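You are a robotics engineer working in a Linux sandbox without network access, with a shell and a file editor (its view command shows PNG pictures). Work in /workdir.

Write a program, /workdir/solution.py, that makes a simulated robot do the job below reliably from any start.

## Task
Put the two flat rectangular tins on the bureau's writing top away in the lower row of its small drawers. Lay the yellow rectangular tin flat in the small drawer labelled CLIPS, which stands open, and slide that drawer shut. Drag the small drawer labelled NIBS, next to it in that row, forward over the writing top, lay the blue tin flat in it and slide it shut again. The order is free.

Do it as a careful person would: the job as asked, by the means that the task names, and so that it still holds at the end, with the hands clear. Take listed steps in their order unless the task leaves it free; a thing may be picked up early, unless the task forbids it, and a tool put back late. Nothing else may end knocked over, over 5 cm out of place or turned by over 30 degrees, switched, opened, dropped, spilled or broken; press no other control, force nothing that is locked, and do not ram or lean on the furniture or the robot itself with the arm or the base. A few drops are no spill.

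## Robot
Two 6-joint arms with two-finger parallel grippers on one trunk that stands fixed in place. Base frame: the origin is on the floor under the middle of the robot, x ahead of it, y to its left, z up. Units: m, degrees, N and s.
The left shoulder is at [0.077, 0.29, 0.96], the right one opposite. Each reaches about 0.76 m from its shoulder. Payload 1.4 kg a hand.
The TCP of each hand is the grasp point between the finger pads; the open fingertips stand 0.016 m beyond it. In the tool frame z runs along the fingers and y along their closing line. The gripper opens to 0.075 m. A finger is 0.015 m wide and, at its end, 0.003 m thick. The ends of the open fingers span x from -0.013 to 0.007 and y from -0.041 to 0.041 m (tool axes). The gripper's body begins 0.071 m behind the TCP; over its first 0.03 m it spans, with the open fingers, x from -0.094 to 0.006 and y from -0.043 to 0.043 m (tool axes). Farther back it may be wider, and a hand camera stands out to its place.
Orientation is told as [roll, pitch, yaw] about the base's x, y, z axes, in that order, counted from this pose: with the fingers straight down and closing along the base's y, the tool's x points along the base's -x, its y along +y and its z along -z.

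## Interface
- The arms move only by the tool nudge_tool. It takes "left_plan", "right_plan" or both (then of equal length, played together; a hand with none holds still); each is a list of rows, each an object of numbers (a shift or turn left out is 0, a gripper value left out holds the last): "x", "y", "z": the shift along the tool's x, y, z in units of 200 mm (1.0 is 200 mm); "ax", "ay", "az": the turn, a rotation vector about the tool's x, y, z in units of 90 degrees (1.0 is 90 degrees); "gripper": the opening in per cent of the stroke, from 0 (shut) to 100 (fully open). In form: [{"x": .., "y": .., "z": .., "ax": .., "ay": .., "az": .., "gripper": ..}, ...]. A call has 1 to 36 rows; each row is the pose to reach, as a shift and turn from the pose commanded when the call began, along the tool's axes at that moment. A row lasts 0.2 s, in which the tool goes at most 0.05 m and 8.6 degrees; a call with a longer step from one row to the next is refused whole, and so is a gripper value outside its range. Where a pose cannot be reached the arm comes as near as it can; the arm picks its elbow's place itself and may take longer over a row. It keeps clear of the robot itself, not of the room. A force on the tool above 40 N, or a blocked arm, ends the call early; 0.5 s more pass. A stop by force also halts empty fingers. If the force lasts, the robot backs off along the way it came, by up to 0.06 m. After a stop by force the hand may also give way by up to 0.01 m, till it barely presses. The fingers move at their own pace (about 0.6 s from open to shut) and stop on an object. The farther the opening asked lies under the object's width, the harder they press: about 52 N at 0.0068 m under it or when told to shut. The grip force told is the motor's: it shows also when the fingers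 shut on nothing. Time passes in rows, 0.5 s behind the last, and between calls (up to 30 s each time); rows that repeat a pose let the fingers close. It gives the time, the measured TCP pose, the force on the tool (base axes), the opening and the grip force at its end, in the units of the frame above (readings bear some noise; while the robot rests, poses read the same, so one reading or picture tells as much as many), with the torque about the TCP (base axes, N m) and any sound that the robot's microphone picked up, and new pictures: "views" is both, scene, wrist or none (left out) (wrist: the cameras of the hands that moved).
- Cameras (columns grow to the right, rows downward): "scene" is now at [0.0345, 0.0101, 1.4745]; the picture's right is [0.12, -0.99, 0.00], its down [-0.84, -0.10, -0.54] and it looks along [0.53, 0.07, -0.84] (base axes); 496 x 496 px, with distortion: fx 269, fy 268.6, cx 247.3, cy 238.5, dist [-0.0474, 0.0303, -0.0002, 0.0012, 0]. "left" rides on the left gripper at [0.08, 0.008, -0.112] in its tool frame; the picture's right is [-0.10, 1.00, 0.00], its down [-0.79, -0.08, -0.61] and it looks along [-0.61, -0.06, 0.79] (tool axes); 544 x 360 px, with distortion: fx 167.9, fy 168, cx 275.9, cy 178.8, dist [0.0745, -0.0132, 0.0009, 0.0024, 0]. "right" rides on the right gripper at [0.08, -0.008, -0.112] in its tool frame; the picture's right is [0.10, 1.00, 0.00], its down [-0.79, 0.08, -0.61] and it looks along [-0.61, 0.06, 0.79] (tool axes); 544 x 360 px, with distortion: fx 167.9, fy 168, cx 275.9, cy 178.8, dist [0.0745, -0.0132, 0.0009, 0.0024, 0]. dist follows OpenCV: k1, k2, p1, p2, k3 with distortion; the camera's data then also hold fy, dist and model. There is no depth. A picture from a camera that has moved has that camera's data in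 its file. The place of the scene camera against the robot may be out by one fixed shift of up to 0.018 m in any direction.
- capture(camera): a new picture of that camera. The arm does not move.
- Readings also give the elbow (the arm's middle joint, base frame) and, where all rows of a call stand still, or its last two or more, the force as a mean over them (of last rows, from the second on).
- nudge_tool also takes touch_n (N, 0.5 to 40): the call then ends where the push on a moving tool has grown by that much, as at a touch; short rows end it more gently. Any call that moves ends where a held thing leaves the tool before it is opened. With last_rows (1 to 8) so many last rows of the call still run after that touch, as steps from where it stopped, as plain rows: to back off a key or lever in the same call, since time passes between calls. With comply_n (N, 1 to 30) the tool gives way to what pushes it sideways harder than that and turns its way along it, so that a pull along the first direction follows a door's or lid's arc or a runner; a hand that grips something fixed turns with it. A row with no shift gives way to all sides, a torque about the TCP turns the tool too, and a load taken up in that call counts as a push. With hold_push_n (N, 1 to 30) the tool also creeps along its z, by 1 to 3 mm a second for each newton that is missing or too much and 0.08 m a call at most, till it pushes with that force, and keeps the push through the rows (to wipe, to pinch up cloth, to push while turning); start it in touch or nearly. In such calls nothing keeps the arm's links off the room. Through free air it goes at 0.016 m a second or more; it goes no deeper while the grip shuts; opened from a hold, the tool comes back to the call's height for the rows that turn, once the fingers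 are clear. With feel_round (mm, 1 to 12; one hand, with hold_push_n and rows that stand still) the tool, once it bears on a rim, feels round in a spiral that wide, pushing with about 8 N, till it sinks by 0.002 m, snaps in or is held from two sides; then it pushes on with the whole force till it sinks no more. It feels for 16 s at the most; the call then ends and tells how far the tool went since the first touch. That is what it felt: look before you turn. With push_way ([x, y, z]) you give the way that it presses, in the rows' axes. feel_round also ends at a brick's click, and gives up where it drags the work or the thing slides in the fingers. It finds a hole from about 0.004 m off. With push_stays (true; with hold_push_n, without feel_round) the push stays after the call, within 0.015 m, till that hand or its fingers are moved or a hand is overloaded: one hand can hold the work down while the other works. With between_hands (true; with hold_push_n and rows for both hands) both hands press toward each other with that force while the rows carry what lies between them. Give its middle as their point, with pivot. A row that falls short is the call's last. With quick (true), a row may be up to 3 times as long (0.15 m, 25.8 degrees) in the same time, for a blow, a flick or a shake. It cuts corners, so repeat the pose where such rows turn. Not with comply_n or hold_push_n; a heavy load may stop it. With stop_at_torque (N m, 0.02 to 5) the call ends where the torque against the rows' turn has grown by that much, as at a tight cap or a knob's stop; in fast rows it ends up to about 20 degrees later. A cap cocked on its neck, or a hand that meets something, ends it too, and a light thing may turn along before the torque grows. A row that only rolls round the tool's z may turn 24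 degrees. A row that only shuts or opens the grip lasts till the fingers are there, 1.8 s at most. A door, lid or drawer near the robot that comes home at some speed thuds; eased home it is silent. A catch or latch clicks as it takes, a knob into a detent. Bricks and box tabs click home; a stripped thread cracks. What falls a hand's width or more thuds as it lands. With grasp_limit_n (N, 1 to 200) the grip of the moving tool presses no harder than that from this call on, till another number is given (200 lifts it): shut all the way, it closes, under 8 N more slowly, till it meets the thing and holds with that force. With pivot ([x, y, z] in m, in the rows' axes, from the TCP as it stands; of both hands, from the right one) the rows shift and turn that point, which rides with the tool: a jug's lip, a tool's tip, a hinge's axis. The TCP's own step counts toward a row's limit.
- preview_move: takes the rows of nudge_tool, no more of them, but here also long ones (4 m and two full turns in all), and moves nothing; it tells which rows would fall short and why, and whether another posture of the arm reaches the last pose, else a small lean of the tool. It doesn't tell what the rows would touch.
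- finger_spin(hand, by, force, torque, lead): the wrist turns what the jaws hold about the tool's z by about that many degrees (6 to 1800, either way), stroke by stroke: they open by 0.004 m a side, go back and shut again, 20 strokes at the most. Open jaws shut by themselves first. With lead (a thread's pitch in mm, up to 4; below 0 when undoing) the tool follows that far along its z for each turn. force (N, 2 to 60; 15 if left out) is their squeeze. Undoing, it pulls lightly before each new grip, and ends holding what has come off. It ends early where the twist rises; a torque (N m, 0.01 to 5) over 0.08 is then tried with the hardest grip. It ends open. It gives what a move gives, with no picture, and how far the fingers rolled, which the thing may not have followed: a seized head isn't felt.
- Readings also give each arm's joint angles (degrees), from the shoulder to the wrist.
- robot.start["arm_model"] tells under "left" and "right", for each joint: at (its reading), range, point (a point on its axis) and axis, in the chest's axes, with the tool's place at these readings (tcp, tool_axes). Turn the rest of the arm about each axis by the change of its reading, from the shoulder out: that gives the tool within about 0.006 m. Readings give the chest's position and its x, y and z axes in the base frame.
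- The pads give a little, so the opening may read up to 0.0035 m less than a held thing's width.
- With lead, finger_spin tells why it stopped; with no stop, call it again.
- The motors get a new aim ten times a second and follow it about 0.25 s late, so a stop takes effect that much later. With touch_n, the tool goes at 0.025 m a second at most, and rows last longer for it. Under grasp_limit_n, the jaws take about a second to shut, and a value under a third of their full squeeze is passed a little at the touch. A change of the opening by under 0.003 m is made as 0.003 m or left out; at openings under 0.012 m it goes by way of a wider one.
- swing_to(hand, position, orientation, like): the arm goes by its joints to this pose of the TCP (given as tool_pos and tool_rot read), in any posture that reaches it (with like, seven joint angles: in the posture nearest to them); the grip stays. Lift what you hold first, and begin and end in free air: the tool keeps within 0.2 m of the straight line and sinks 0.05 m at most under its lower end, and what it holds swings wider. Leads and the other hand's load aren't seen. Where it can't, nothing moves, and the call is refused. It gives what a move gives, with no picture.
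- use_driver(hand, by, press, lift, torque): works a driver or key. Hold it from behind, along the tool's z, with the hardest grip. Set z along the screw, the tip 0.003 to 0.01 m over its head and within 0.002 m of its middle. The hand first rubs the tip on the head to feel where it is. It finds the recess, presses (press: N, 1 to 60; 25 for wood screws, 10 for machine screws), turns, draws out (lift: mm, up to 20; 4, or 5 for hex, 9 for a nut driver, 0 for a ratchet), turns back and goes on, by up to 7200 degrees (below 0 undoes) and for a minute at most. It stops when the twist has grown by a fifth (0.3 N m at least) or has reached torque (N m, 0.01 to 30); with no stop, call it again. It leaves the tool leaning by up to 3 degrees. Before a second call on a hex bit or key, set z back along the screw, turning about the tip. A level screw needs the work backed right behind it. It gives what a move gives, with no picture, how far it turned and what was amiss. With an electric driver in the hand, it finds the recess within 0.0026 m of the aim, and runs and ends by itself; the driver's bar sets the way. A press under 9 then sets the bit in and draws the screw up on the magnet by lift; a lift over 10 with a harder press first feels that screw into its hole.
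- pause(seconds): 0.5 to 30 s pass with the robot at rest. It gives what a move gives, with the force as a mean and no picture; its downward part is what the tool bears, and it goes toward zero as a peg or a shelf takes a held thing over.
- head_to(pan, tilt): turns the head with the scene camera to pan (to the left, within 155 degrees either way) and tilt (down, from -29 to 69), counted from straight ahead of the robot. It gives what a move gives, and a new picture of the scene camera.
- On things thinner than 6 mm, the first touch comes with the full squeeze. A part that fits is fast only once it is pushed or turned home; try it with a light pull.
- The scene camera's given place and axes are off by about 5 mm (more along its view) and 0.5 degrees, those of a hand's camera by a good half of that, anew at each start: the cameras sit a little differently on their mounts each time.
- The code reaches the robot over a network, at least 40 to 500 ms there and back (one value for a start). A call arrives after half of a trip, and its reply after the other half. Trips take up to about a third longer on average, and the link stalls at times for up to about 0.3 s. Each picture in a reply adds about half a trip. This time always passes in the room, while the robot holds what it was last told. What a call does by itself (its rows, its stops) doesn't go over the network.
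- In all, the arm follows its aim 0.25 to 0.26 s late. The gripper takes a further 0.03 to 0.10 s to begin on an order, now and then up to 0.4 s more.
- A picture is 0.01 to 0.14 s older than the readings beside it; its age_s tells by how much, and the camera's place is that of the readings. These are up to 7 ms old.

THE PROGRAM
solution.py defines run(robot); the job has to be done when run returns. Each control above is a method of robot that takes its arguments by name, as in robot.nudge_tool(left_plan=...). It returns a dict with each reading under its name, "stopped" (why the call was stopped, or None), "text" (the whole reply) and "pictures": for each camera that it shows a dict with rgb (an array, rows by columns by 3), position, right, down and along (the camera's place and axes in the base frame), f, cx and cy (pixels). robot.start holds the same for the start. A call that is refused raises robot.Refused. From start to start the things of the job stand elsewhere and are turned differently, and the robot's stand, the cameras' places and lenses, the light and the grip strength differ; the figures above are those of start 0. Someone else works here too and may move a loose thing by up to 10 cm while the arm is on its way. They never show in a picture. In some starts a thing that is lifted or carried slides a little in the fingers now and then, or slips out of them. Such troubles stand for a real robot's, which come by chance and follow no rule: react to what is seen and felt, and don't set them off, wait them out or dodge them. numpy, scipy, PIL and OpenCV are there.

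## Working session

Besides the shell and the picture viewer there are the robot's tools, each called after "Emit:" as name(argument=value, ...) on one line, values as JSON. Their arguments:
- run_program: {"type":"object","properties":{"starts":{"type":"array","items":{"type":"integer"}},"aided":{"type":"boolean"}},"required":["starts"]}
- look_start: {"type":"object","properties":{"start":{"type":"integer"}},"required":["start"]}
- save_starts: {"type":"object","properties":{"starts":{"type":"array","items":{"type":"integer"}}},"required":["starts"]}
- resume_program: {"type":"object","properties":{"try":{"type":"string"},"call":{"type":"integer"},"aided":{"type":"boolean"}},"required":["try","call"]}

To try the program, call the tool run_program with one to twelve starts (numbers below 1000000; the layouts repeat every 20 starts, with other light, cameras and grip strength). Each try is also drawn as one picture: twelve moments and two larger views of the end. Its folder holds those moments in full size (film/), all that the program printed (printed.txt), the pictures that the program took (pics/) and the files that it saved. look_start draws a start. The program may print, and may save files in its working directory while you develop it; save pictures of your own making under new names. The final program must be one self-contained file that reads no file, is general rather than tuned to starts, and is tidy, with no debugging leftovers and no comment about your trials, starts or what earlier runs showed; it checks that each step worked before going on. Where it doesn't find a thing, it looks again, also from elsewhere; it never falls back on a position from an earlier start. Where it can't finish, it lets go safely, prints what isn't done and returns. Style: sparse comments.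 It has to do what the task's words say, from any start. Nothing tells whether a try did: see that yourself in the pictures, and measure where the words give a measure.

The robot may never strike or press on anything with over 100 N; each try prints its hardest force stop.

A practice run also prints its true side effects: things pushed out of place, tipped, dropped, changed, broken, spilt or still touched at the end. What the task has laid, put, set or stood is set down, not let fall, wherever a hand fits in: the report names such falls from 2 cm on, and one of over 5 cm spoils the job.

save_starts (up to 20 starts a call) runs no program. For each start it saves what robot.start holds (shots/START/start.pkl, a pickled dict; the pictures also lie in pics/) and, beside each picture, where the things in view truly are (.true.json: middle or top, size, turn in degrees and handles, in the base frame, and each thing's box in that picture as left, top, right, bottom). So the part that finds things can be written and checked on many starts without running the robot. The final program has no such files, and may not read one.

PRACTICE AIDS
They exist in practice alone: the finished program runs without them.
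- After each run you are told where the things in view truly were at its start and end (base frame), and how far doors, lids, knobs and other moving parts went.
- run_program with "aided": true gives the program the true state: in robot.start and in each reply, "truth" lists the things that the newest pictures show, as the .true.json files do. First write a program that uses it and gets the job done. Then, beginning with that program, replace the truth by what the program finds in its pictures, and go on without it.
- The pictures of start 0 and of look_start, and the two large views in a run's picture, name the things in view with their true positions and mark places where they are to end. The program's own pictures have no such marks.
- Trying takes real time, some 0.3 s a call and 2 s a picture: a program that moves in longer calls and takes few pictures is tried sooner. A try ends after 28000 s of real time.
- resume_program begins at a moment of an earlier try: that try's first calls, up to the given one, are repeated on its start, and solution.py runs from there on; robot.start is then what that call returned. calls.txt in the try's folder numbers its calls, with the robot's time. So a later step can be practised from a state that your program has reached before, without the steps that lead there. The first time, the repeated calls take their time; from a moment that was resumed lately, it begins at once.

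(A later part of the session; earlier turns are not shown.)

View /tmp/s0.png

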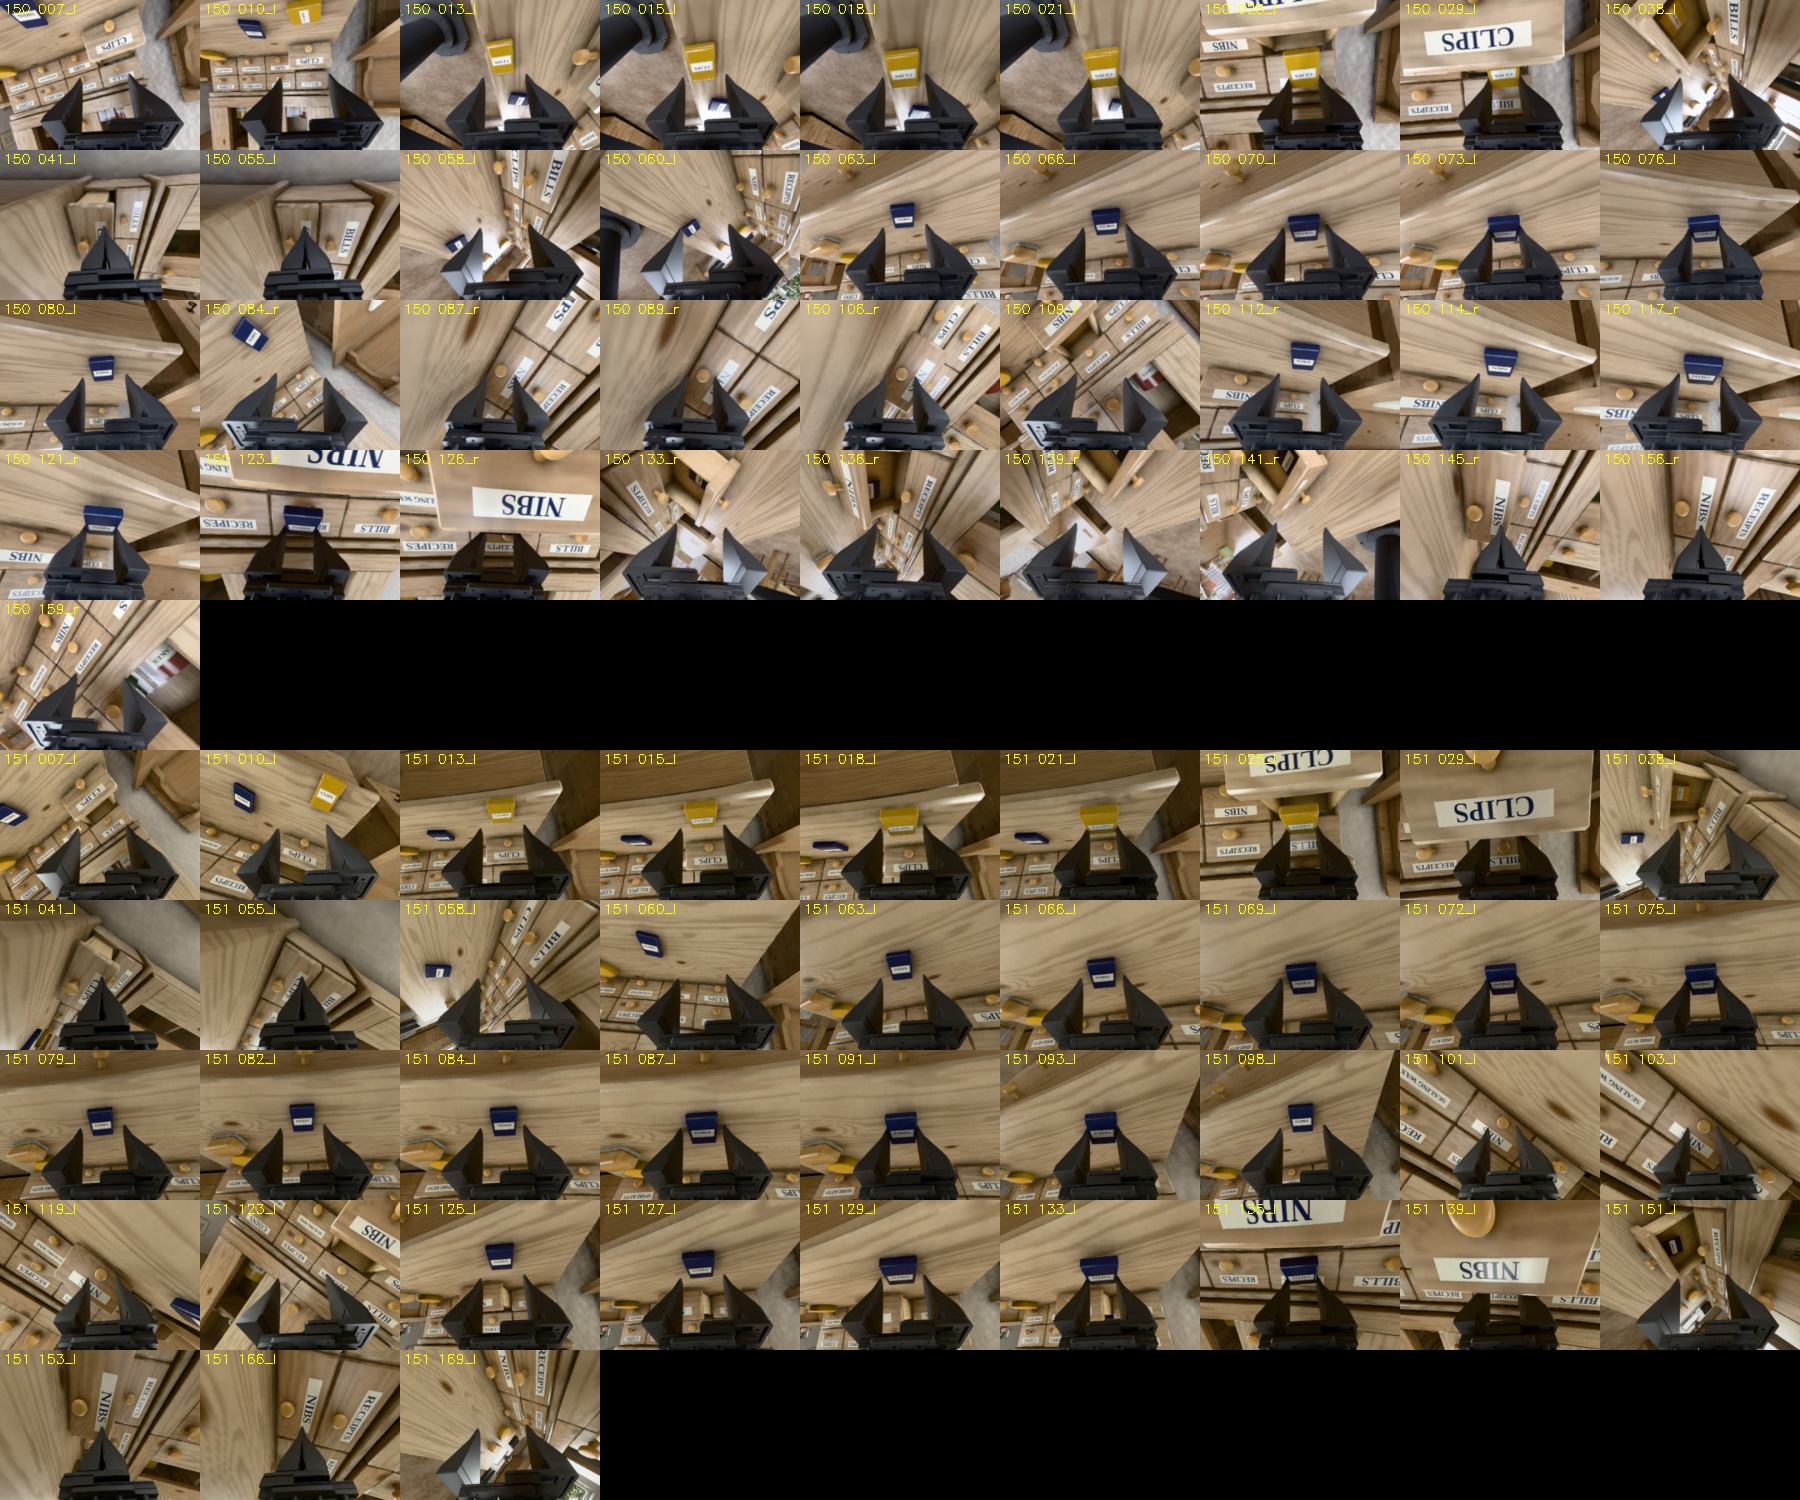

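View /tmp/s1.png

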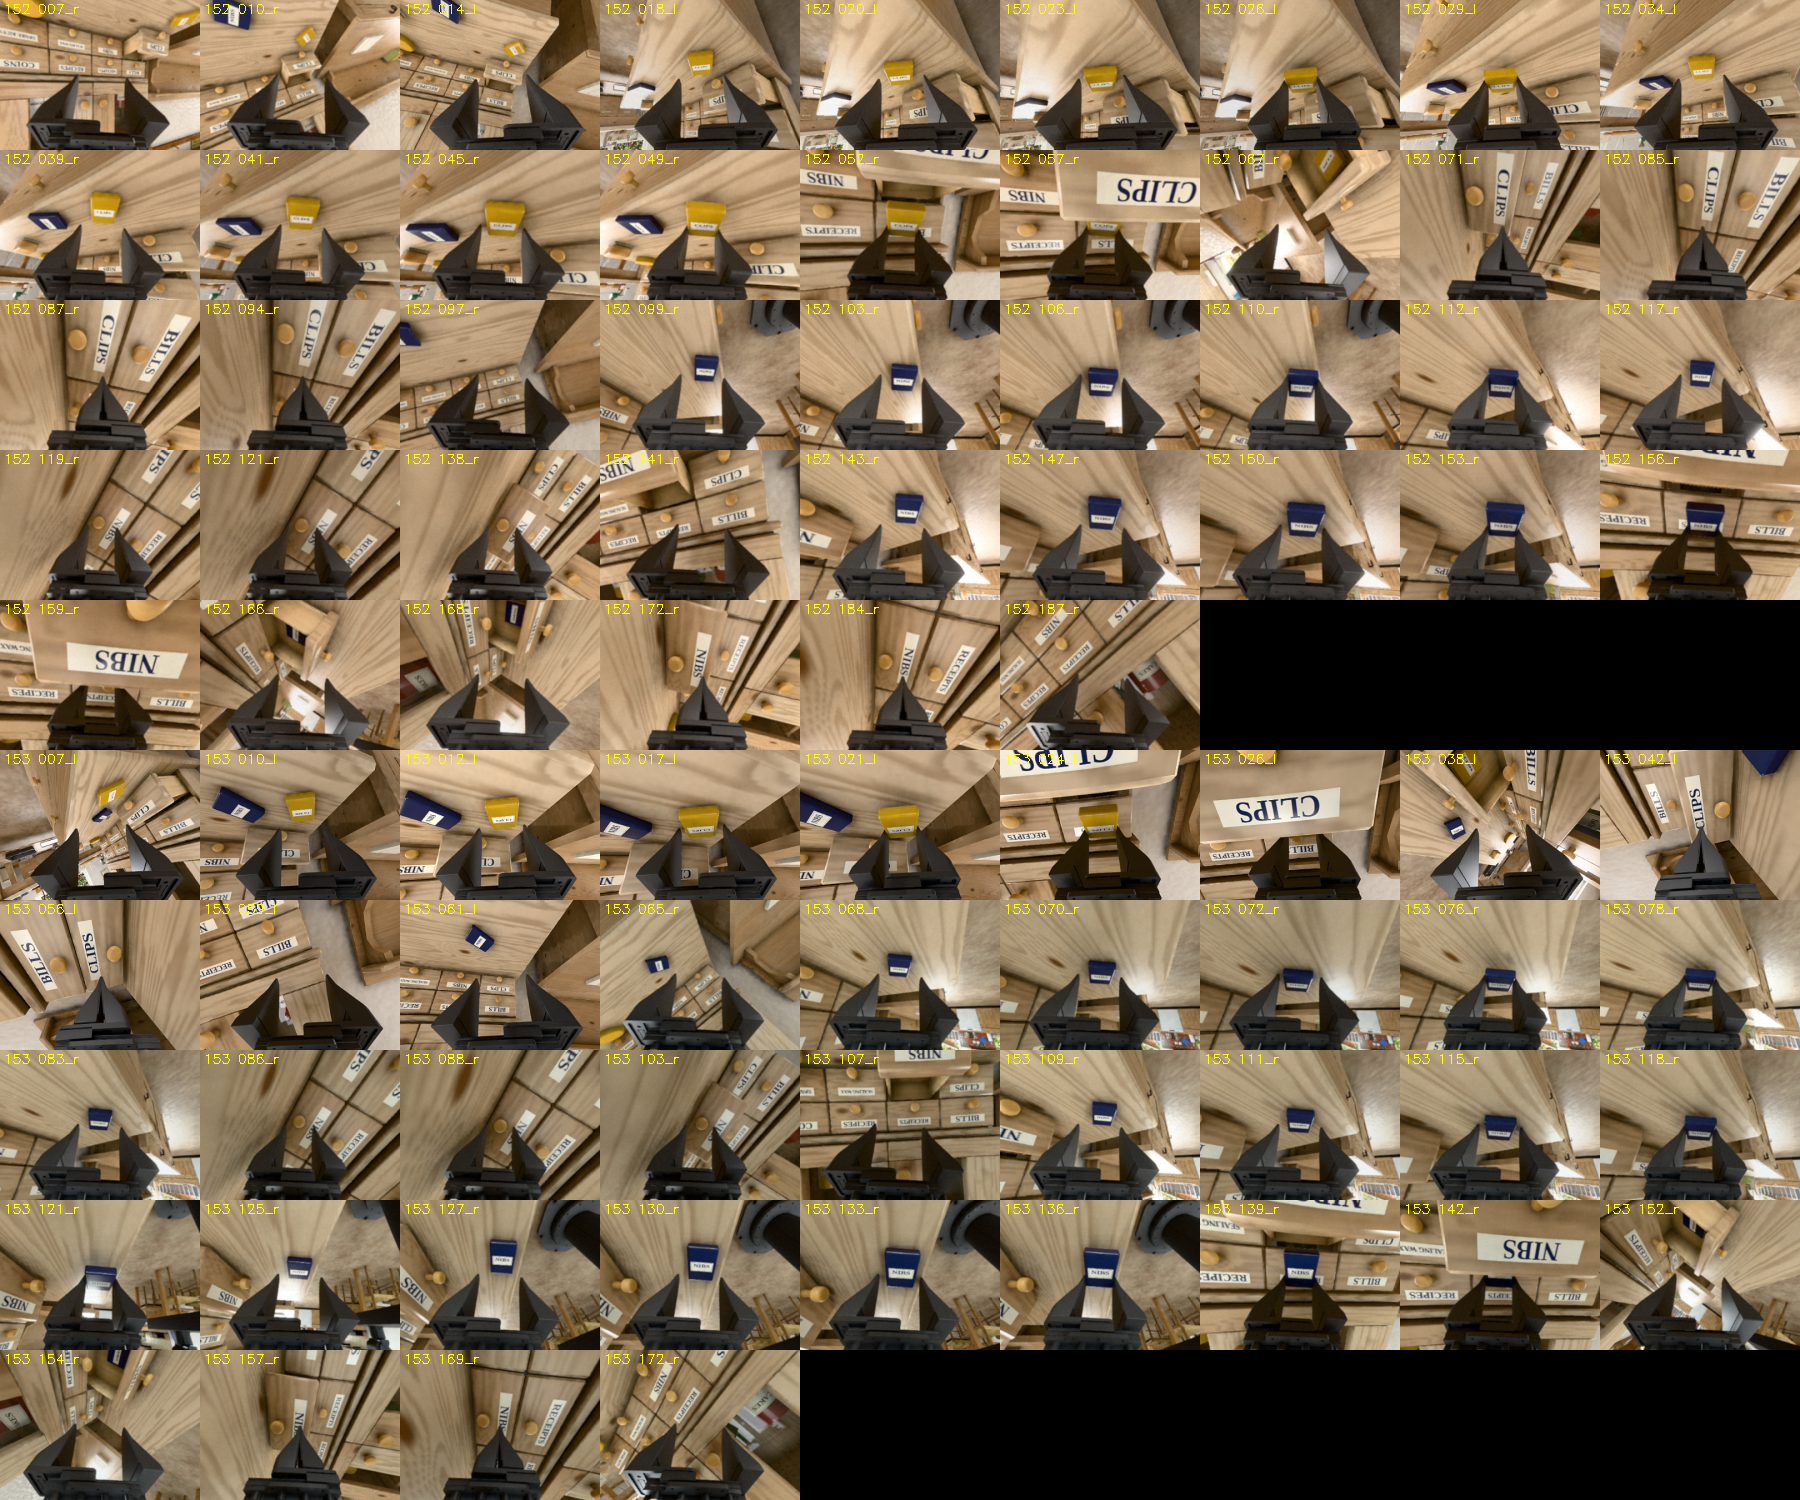

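View /tmp/s2.png

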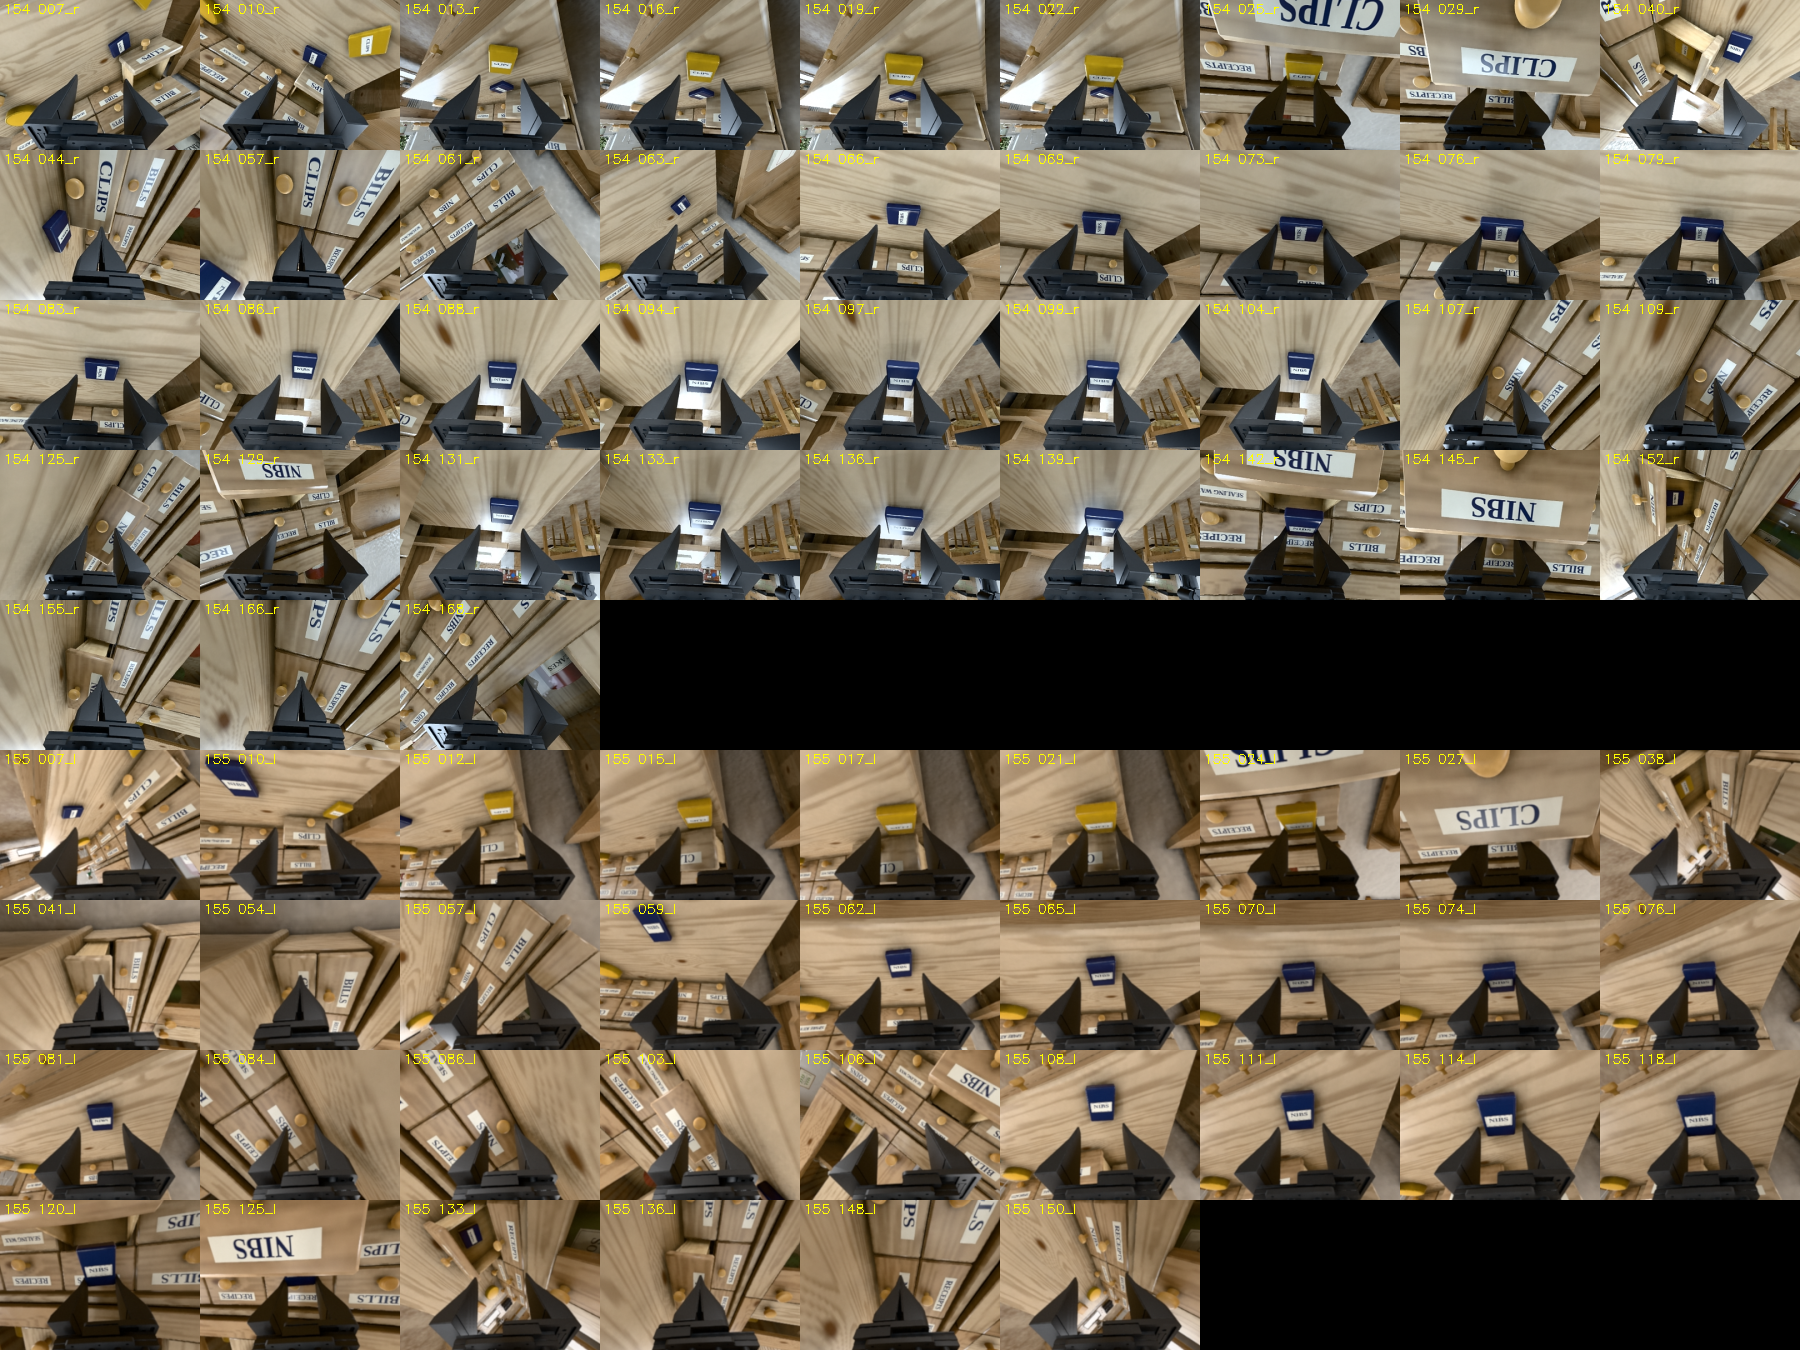

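View /tmp/s3.png

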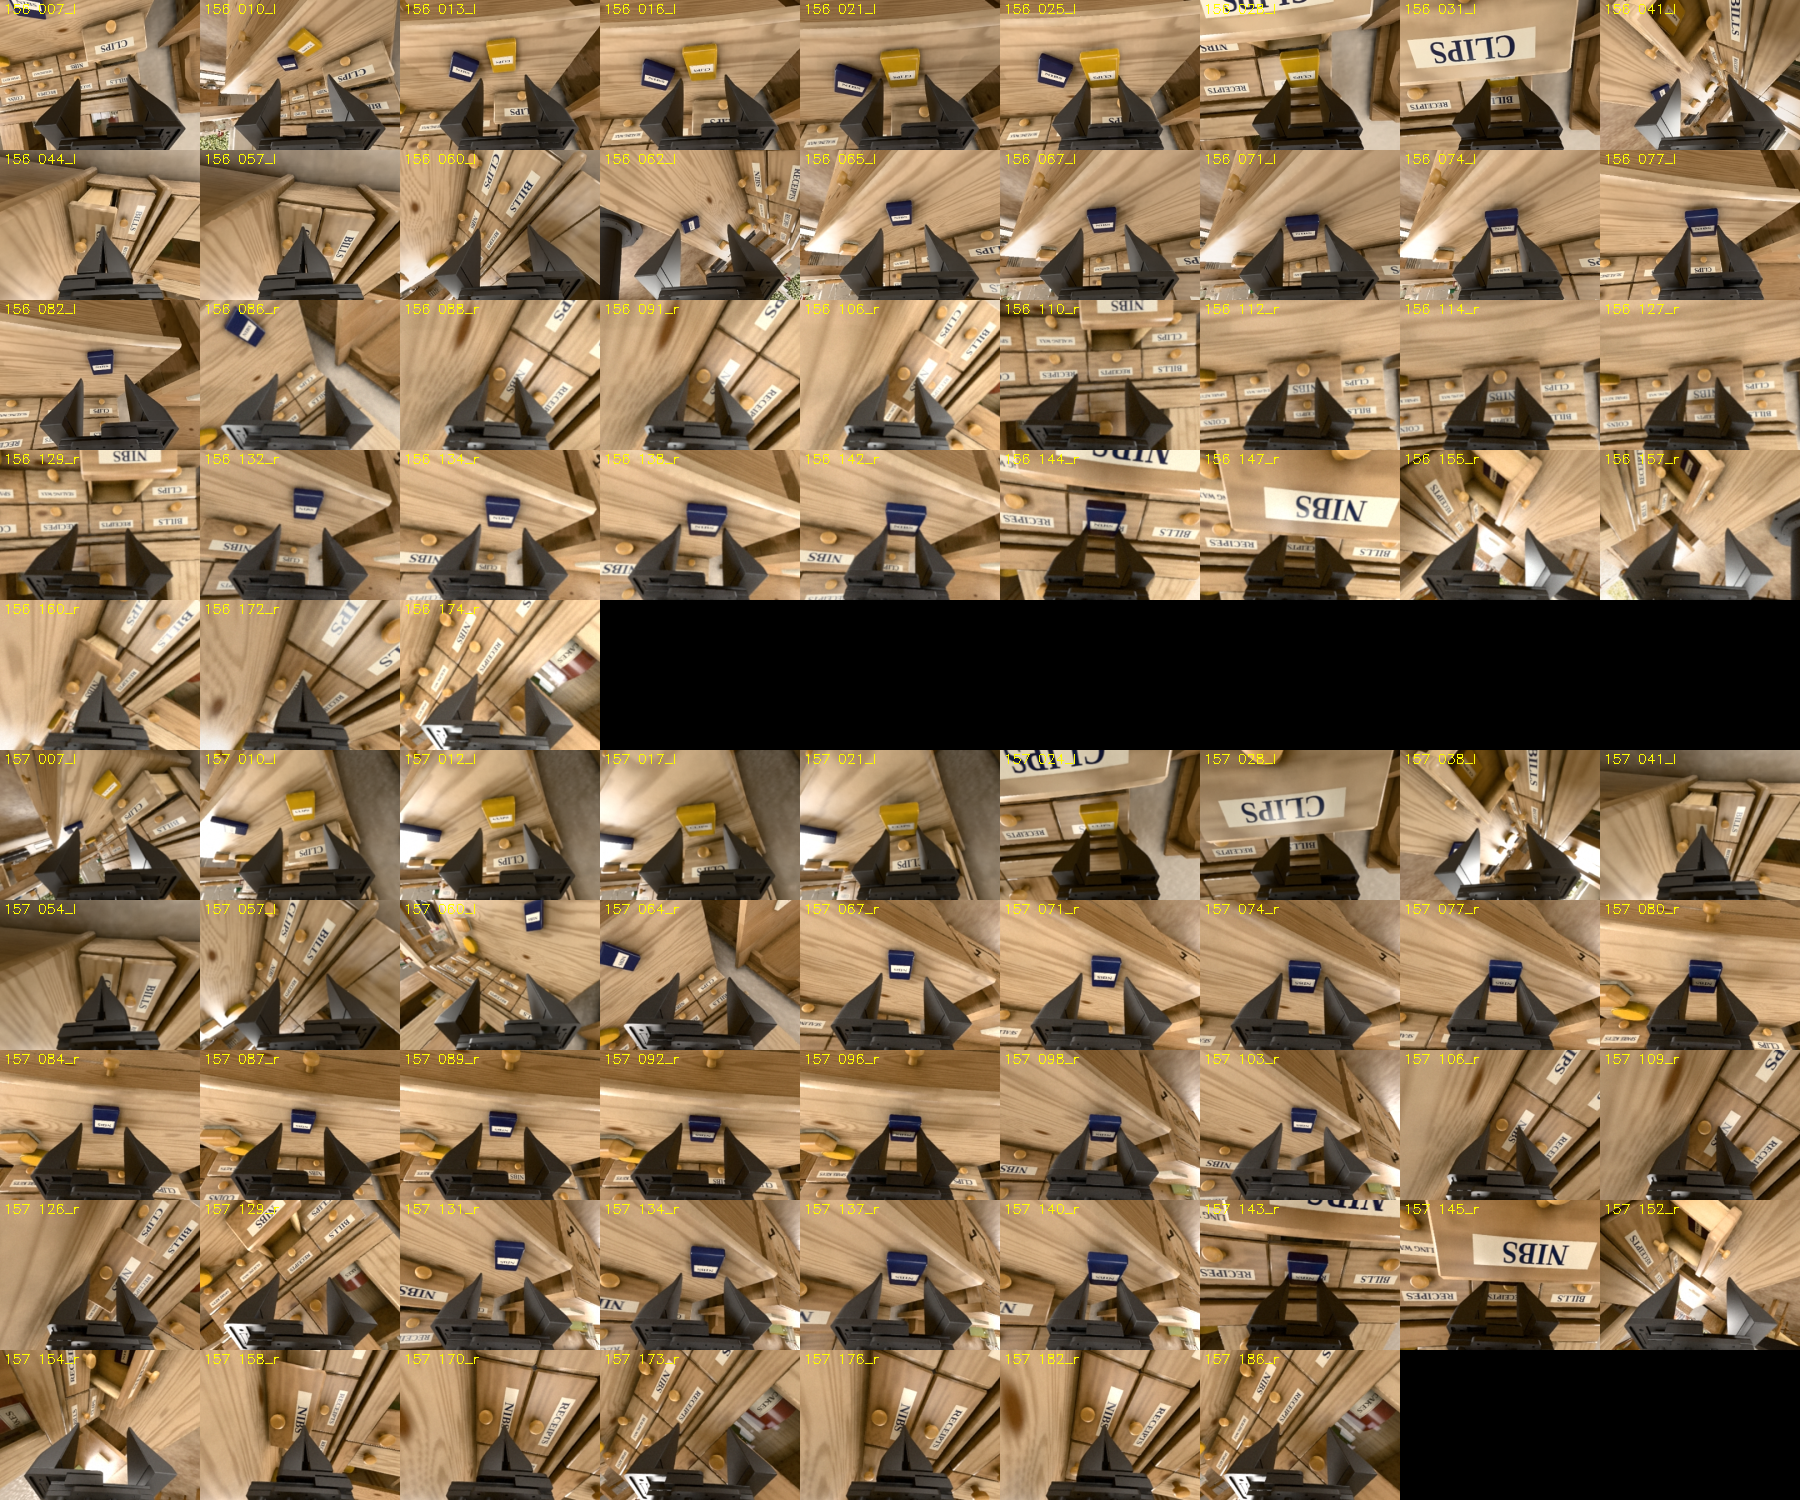

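View /tmp/s4.png

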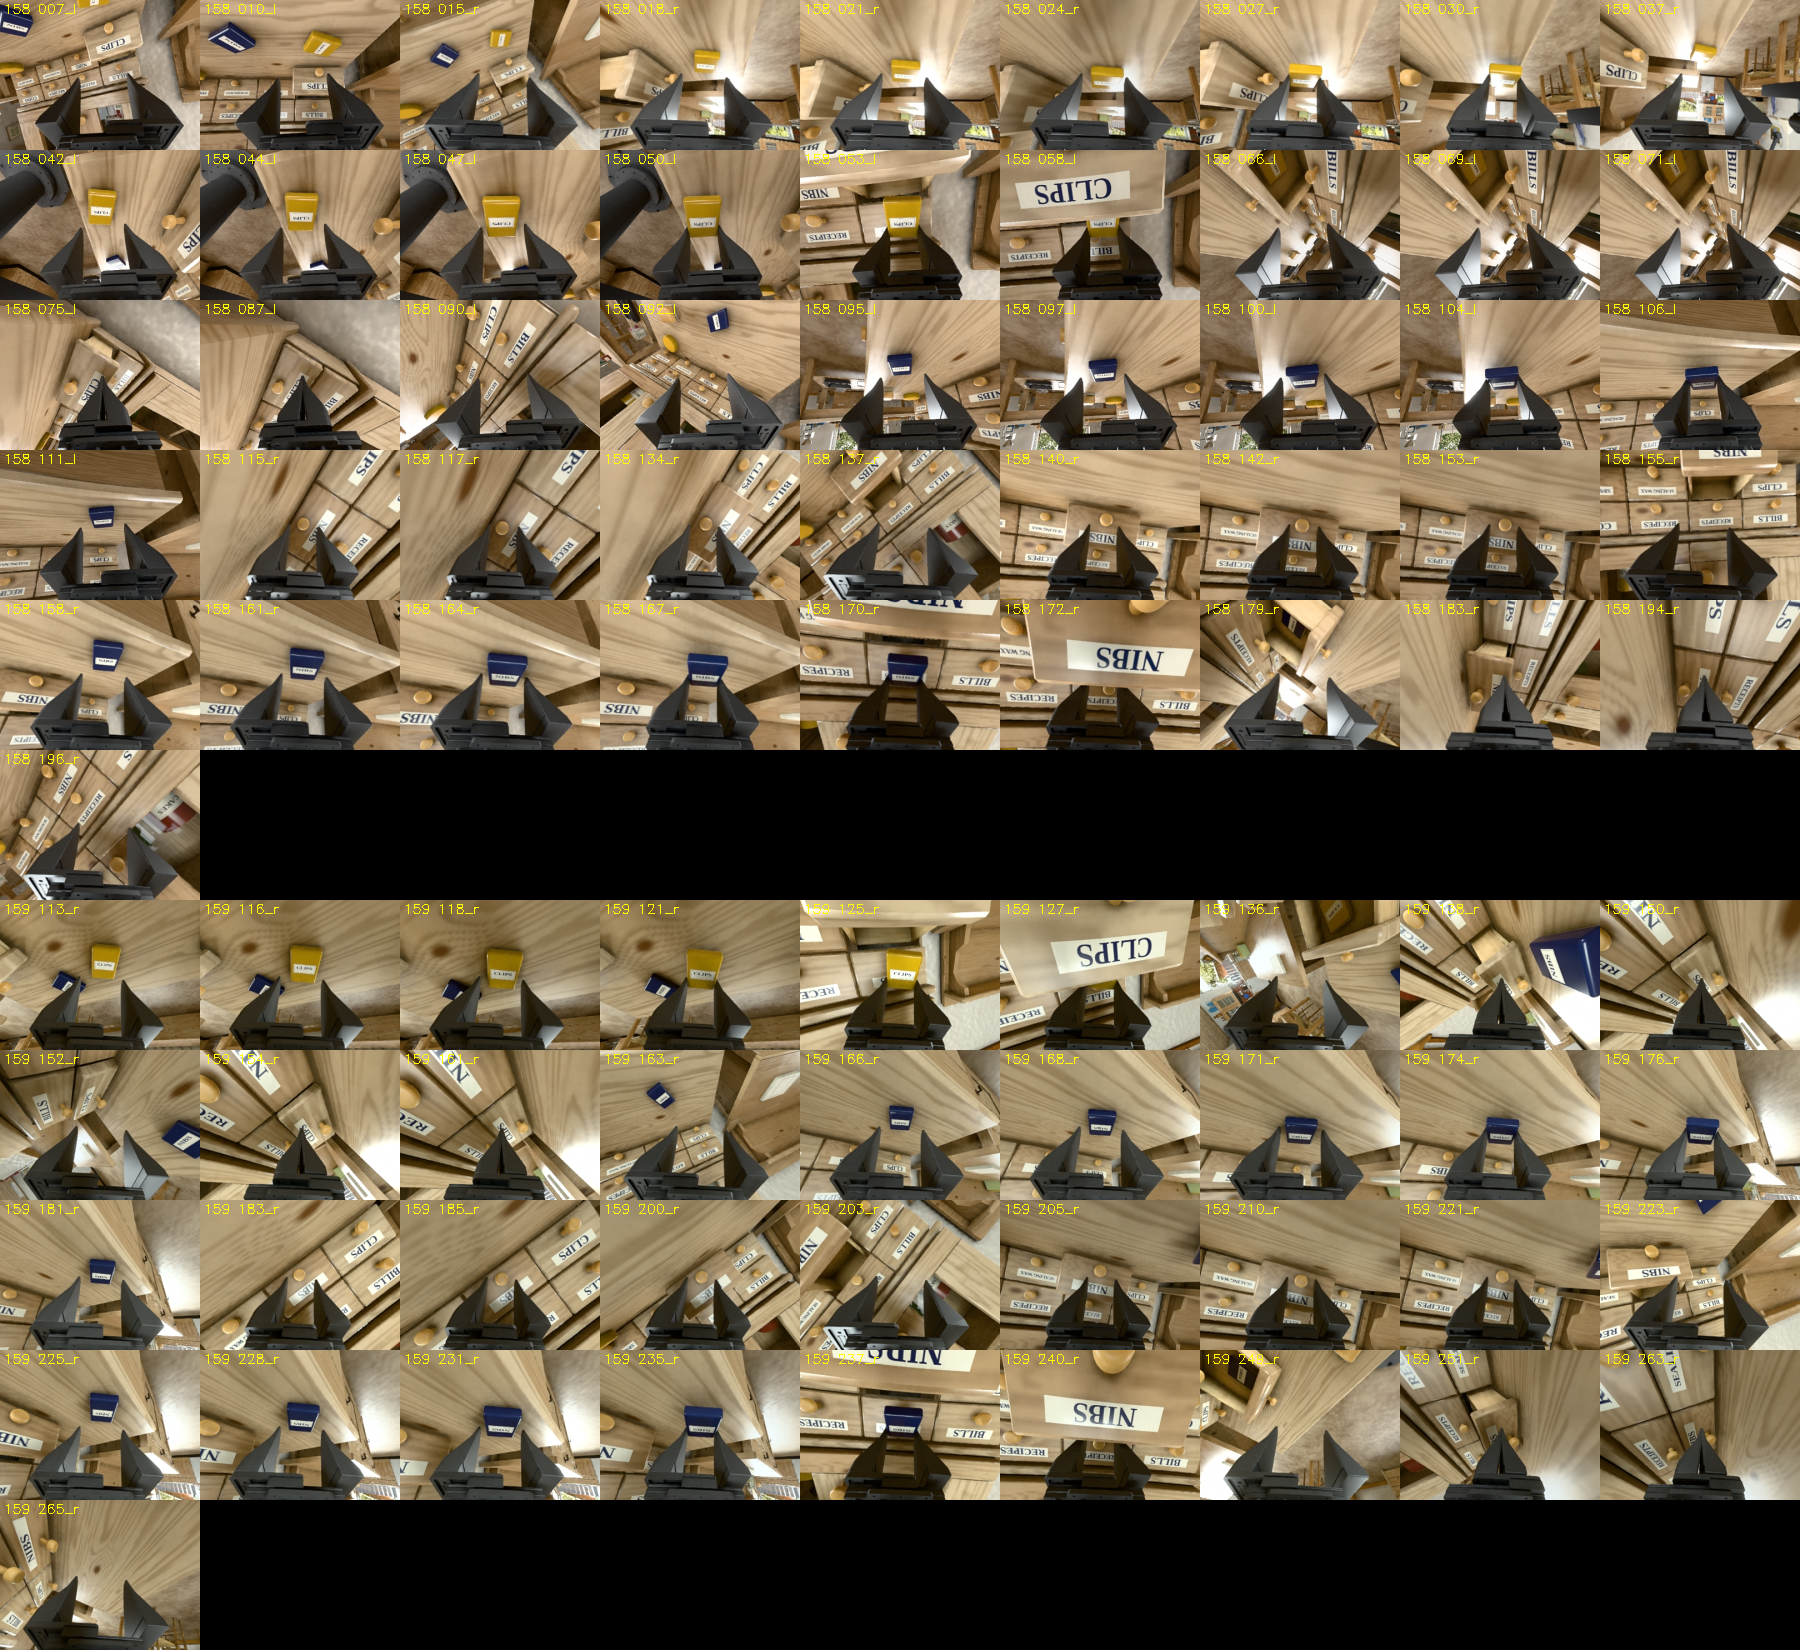

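```bash
cd /workdir; md5sum solution.py runs/04[12]_start*/solution.py | cut -c1-32 | sort | uniq -c; grep -nE "open\(|trace|truth|pickle|imwrite" solution.py; grep -nE "^(import|from) " solution.py
```

```text
     21 f3ea6b60ebb26a25caafff5ec7c164d6
6:from contextlib import suppress
8:import cv2
9:import numpy as np
10:from scipy.spatial.transform import Rotation
```

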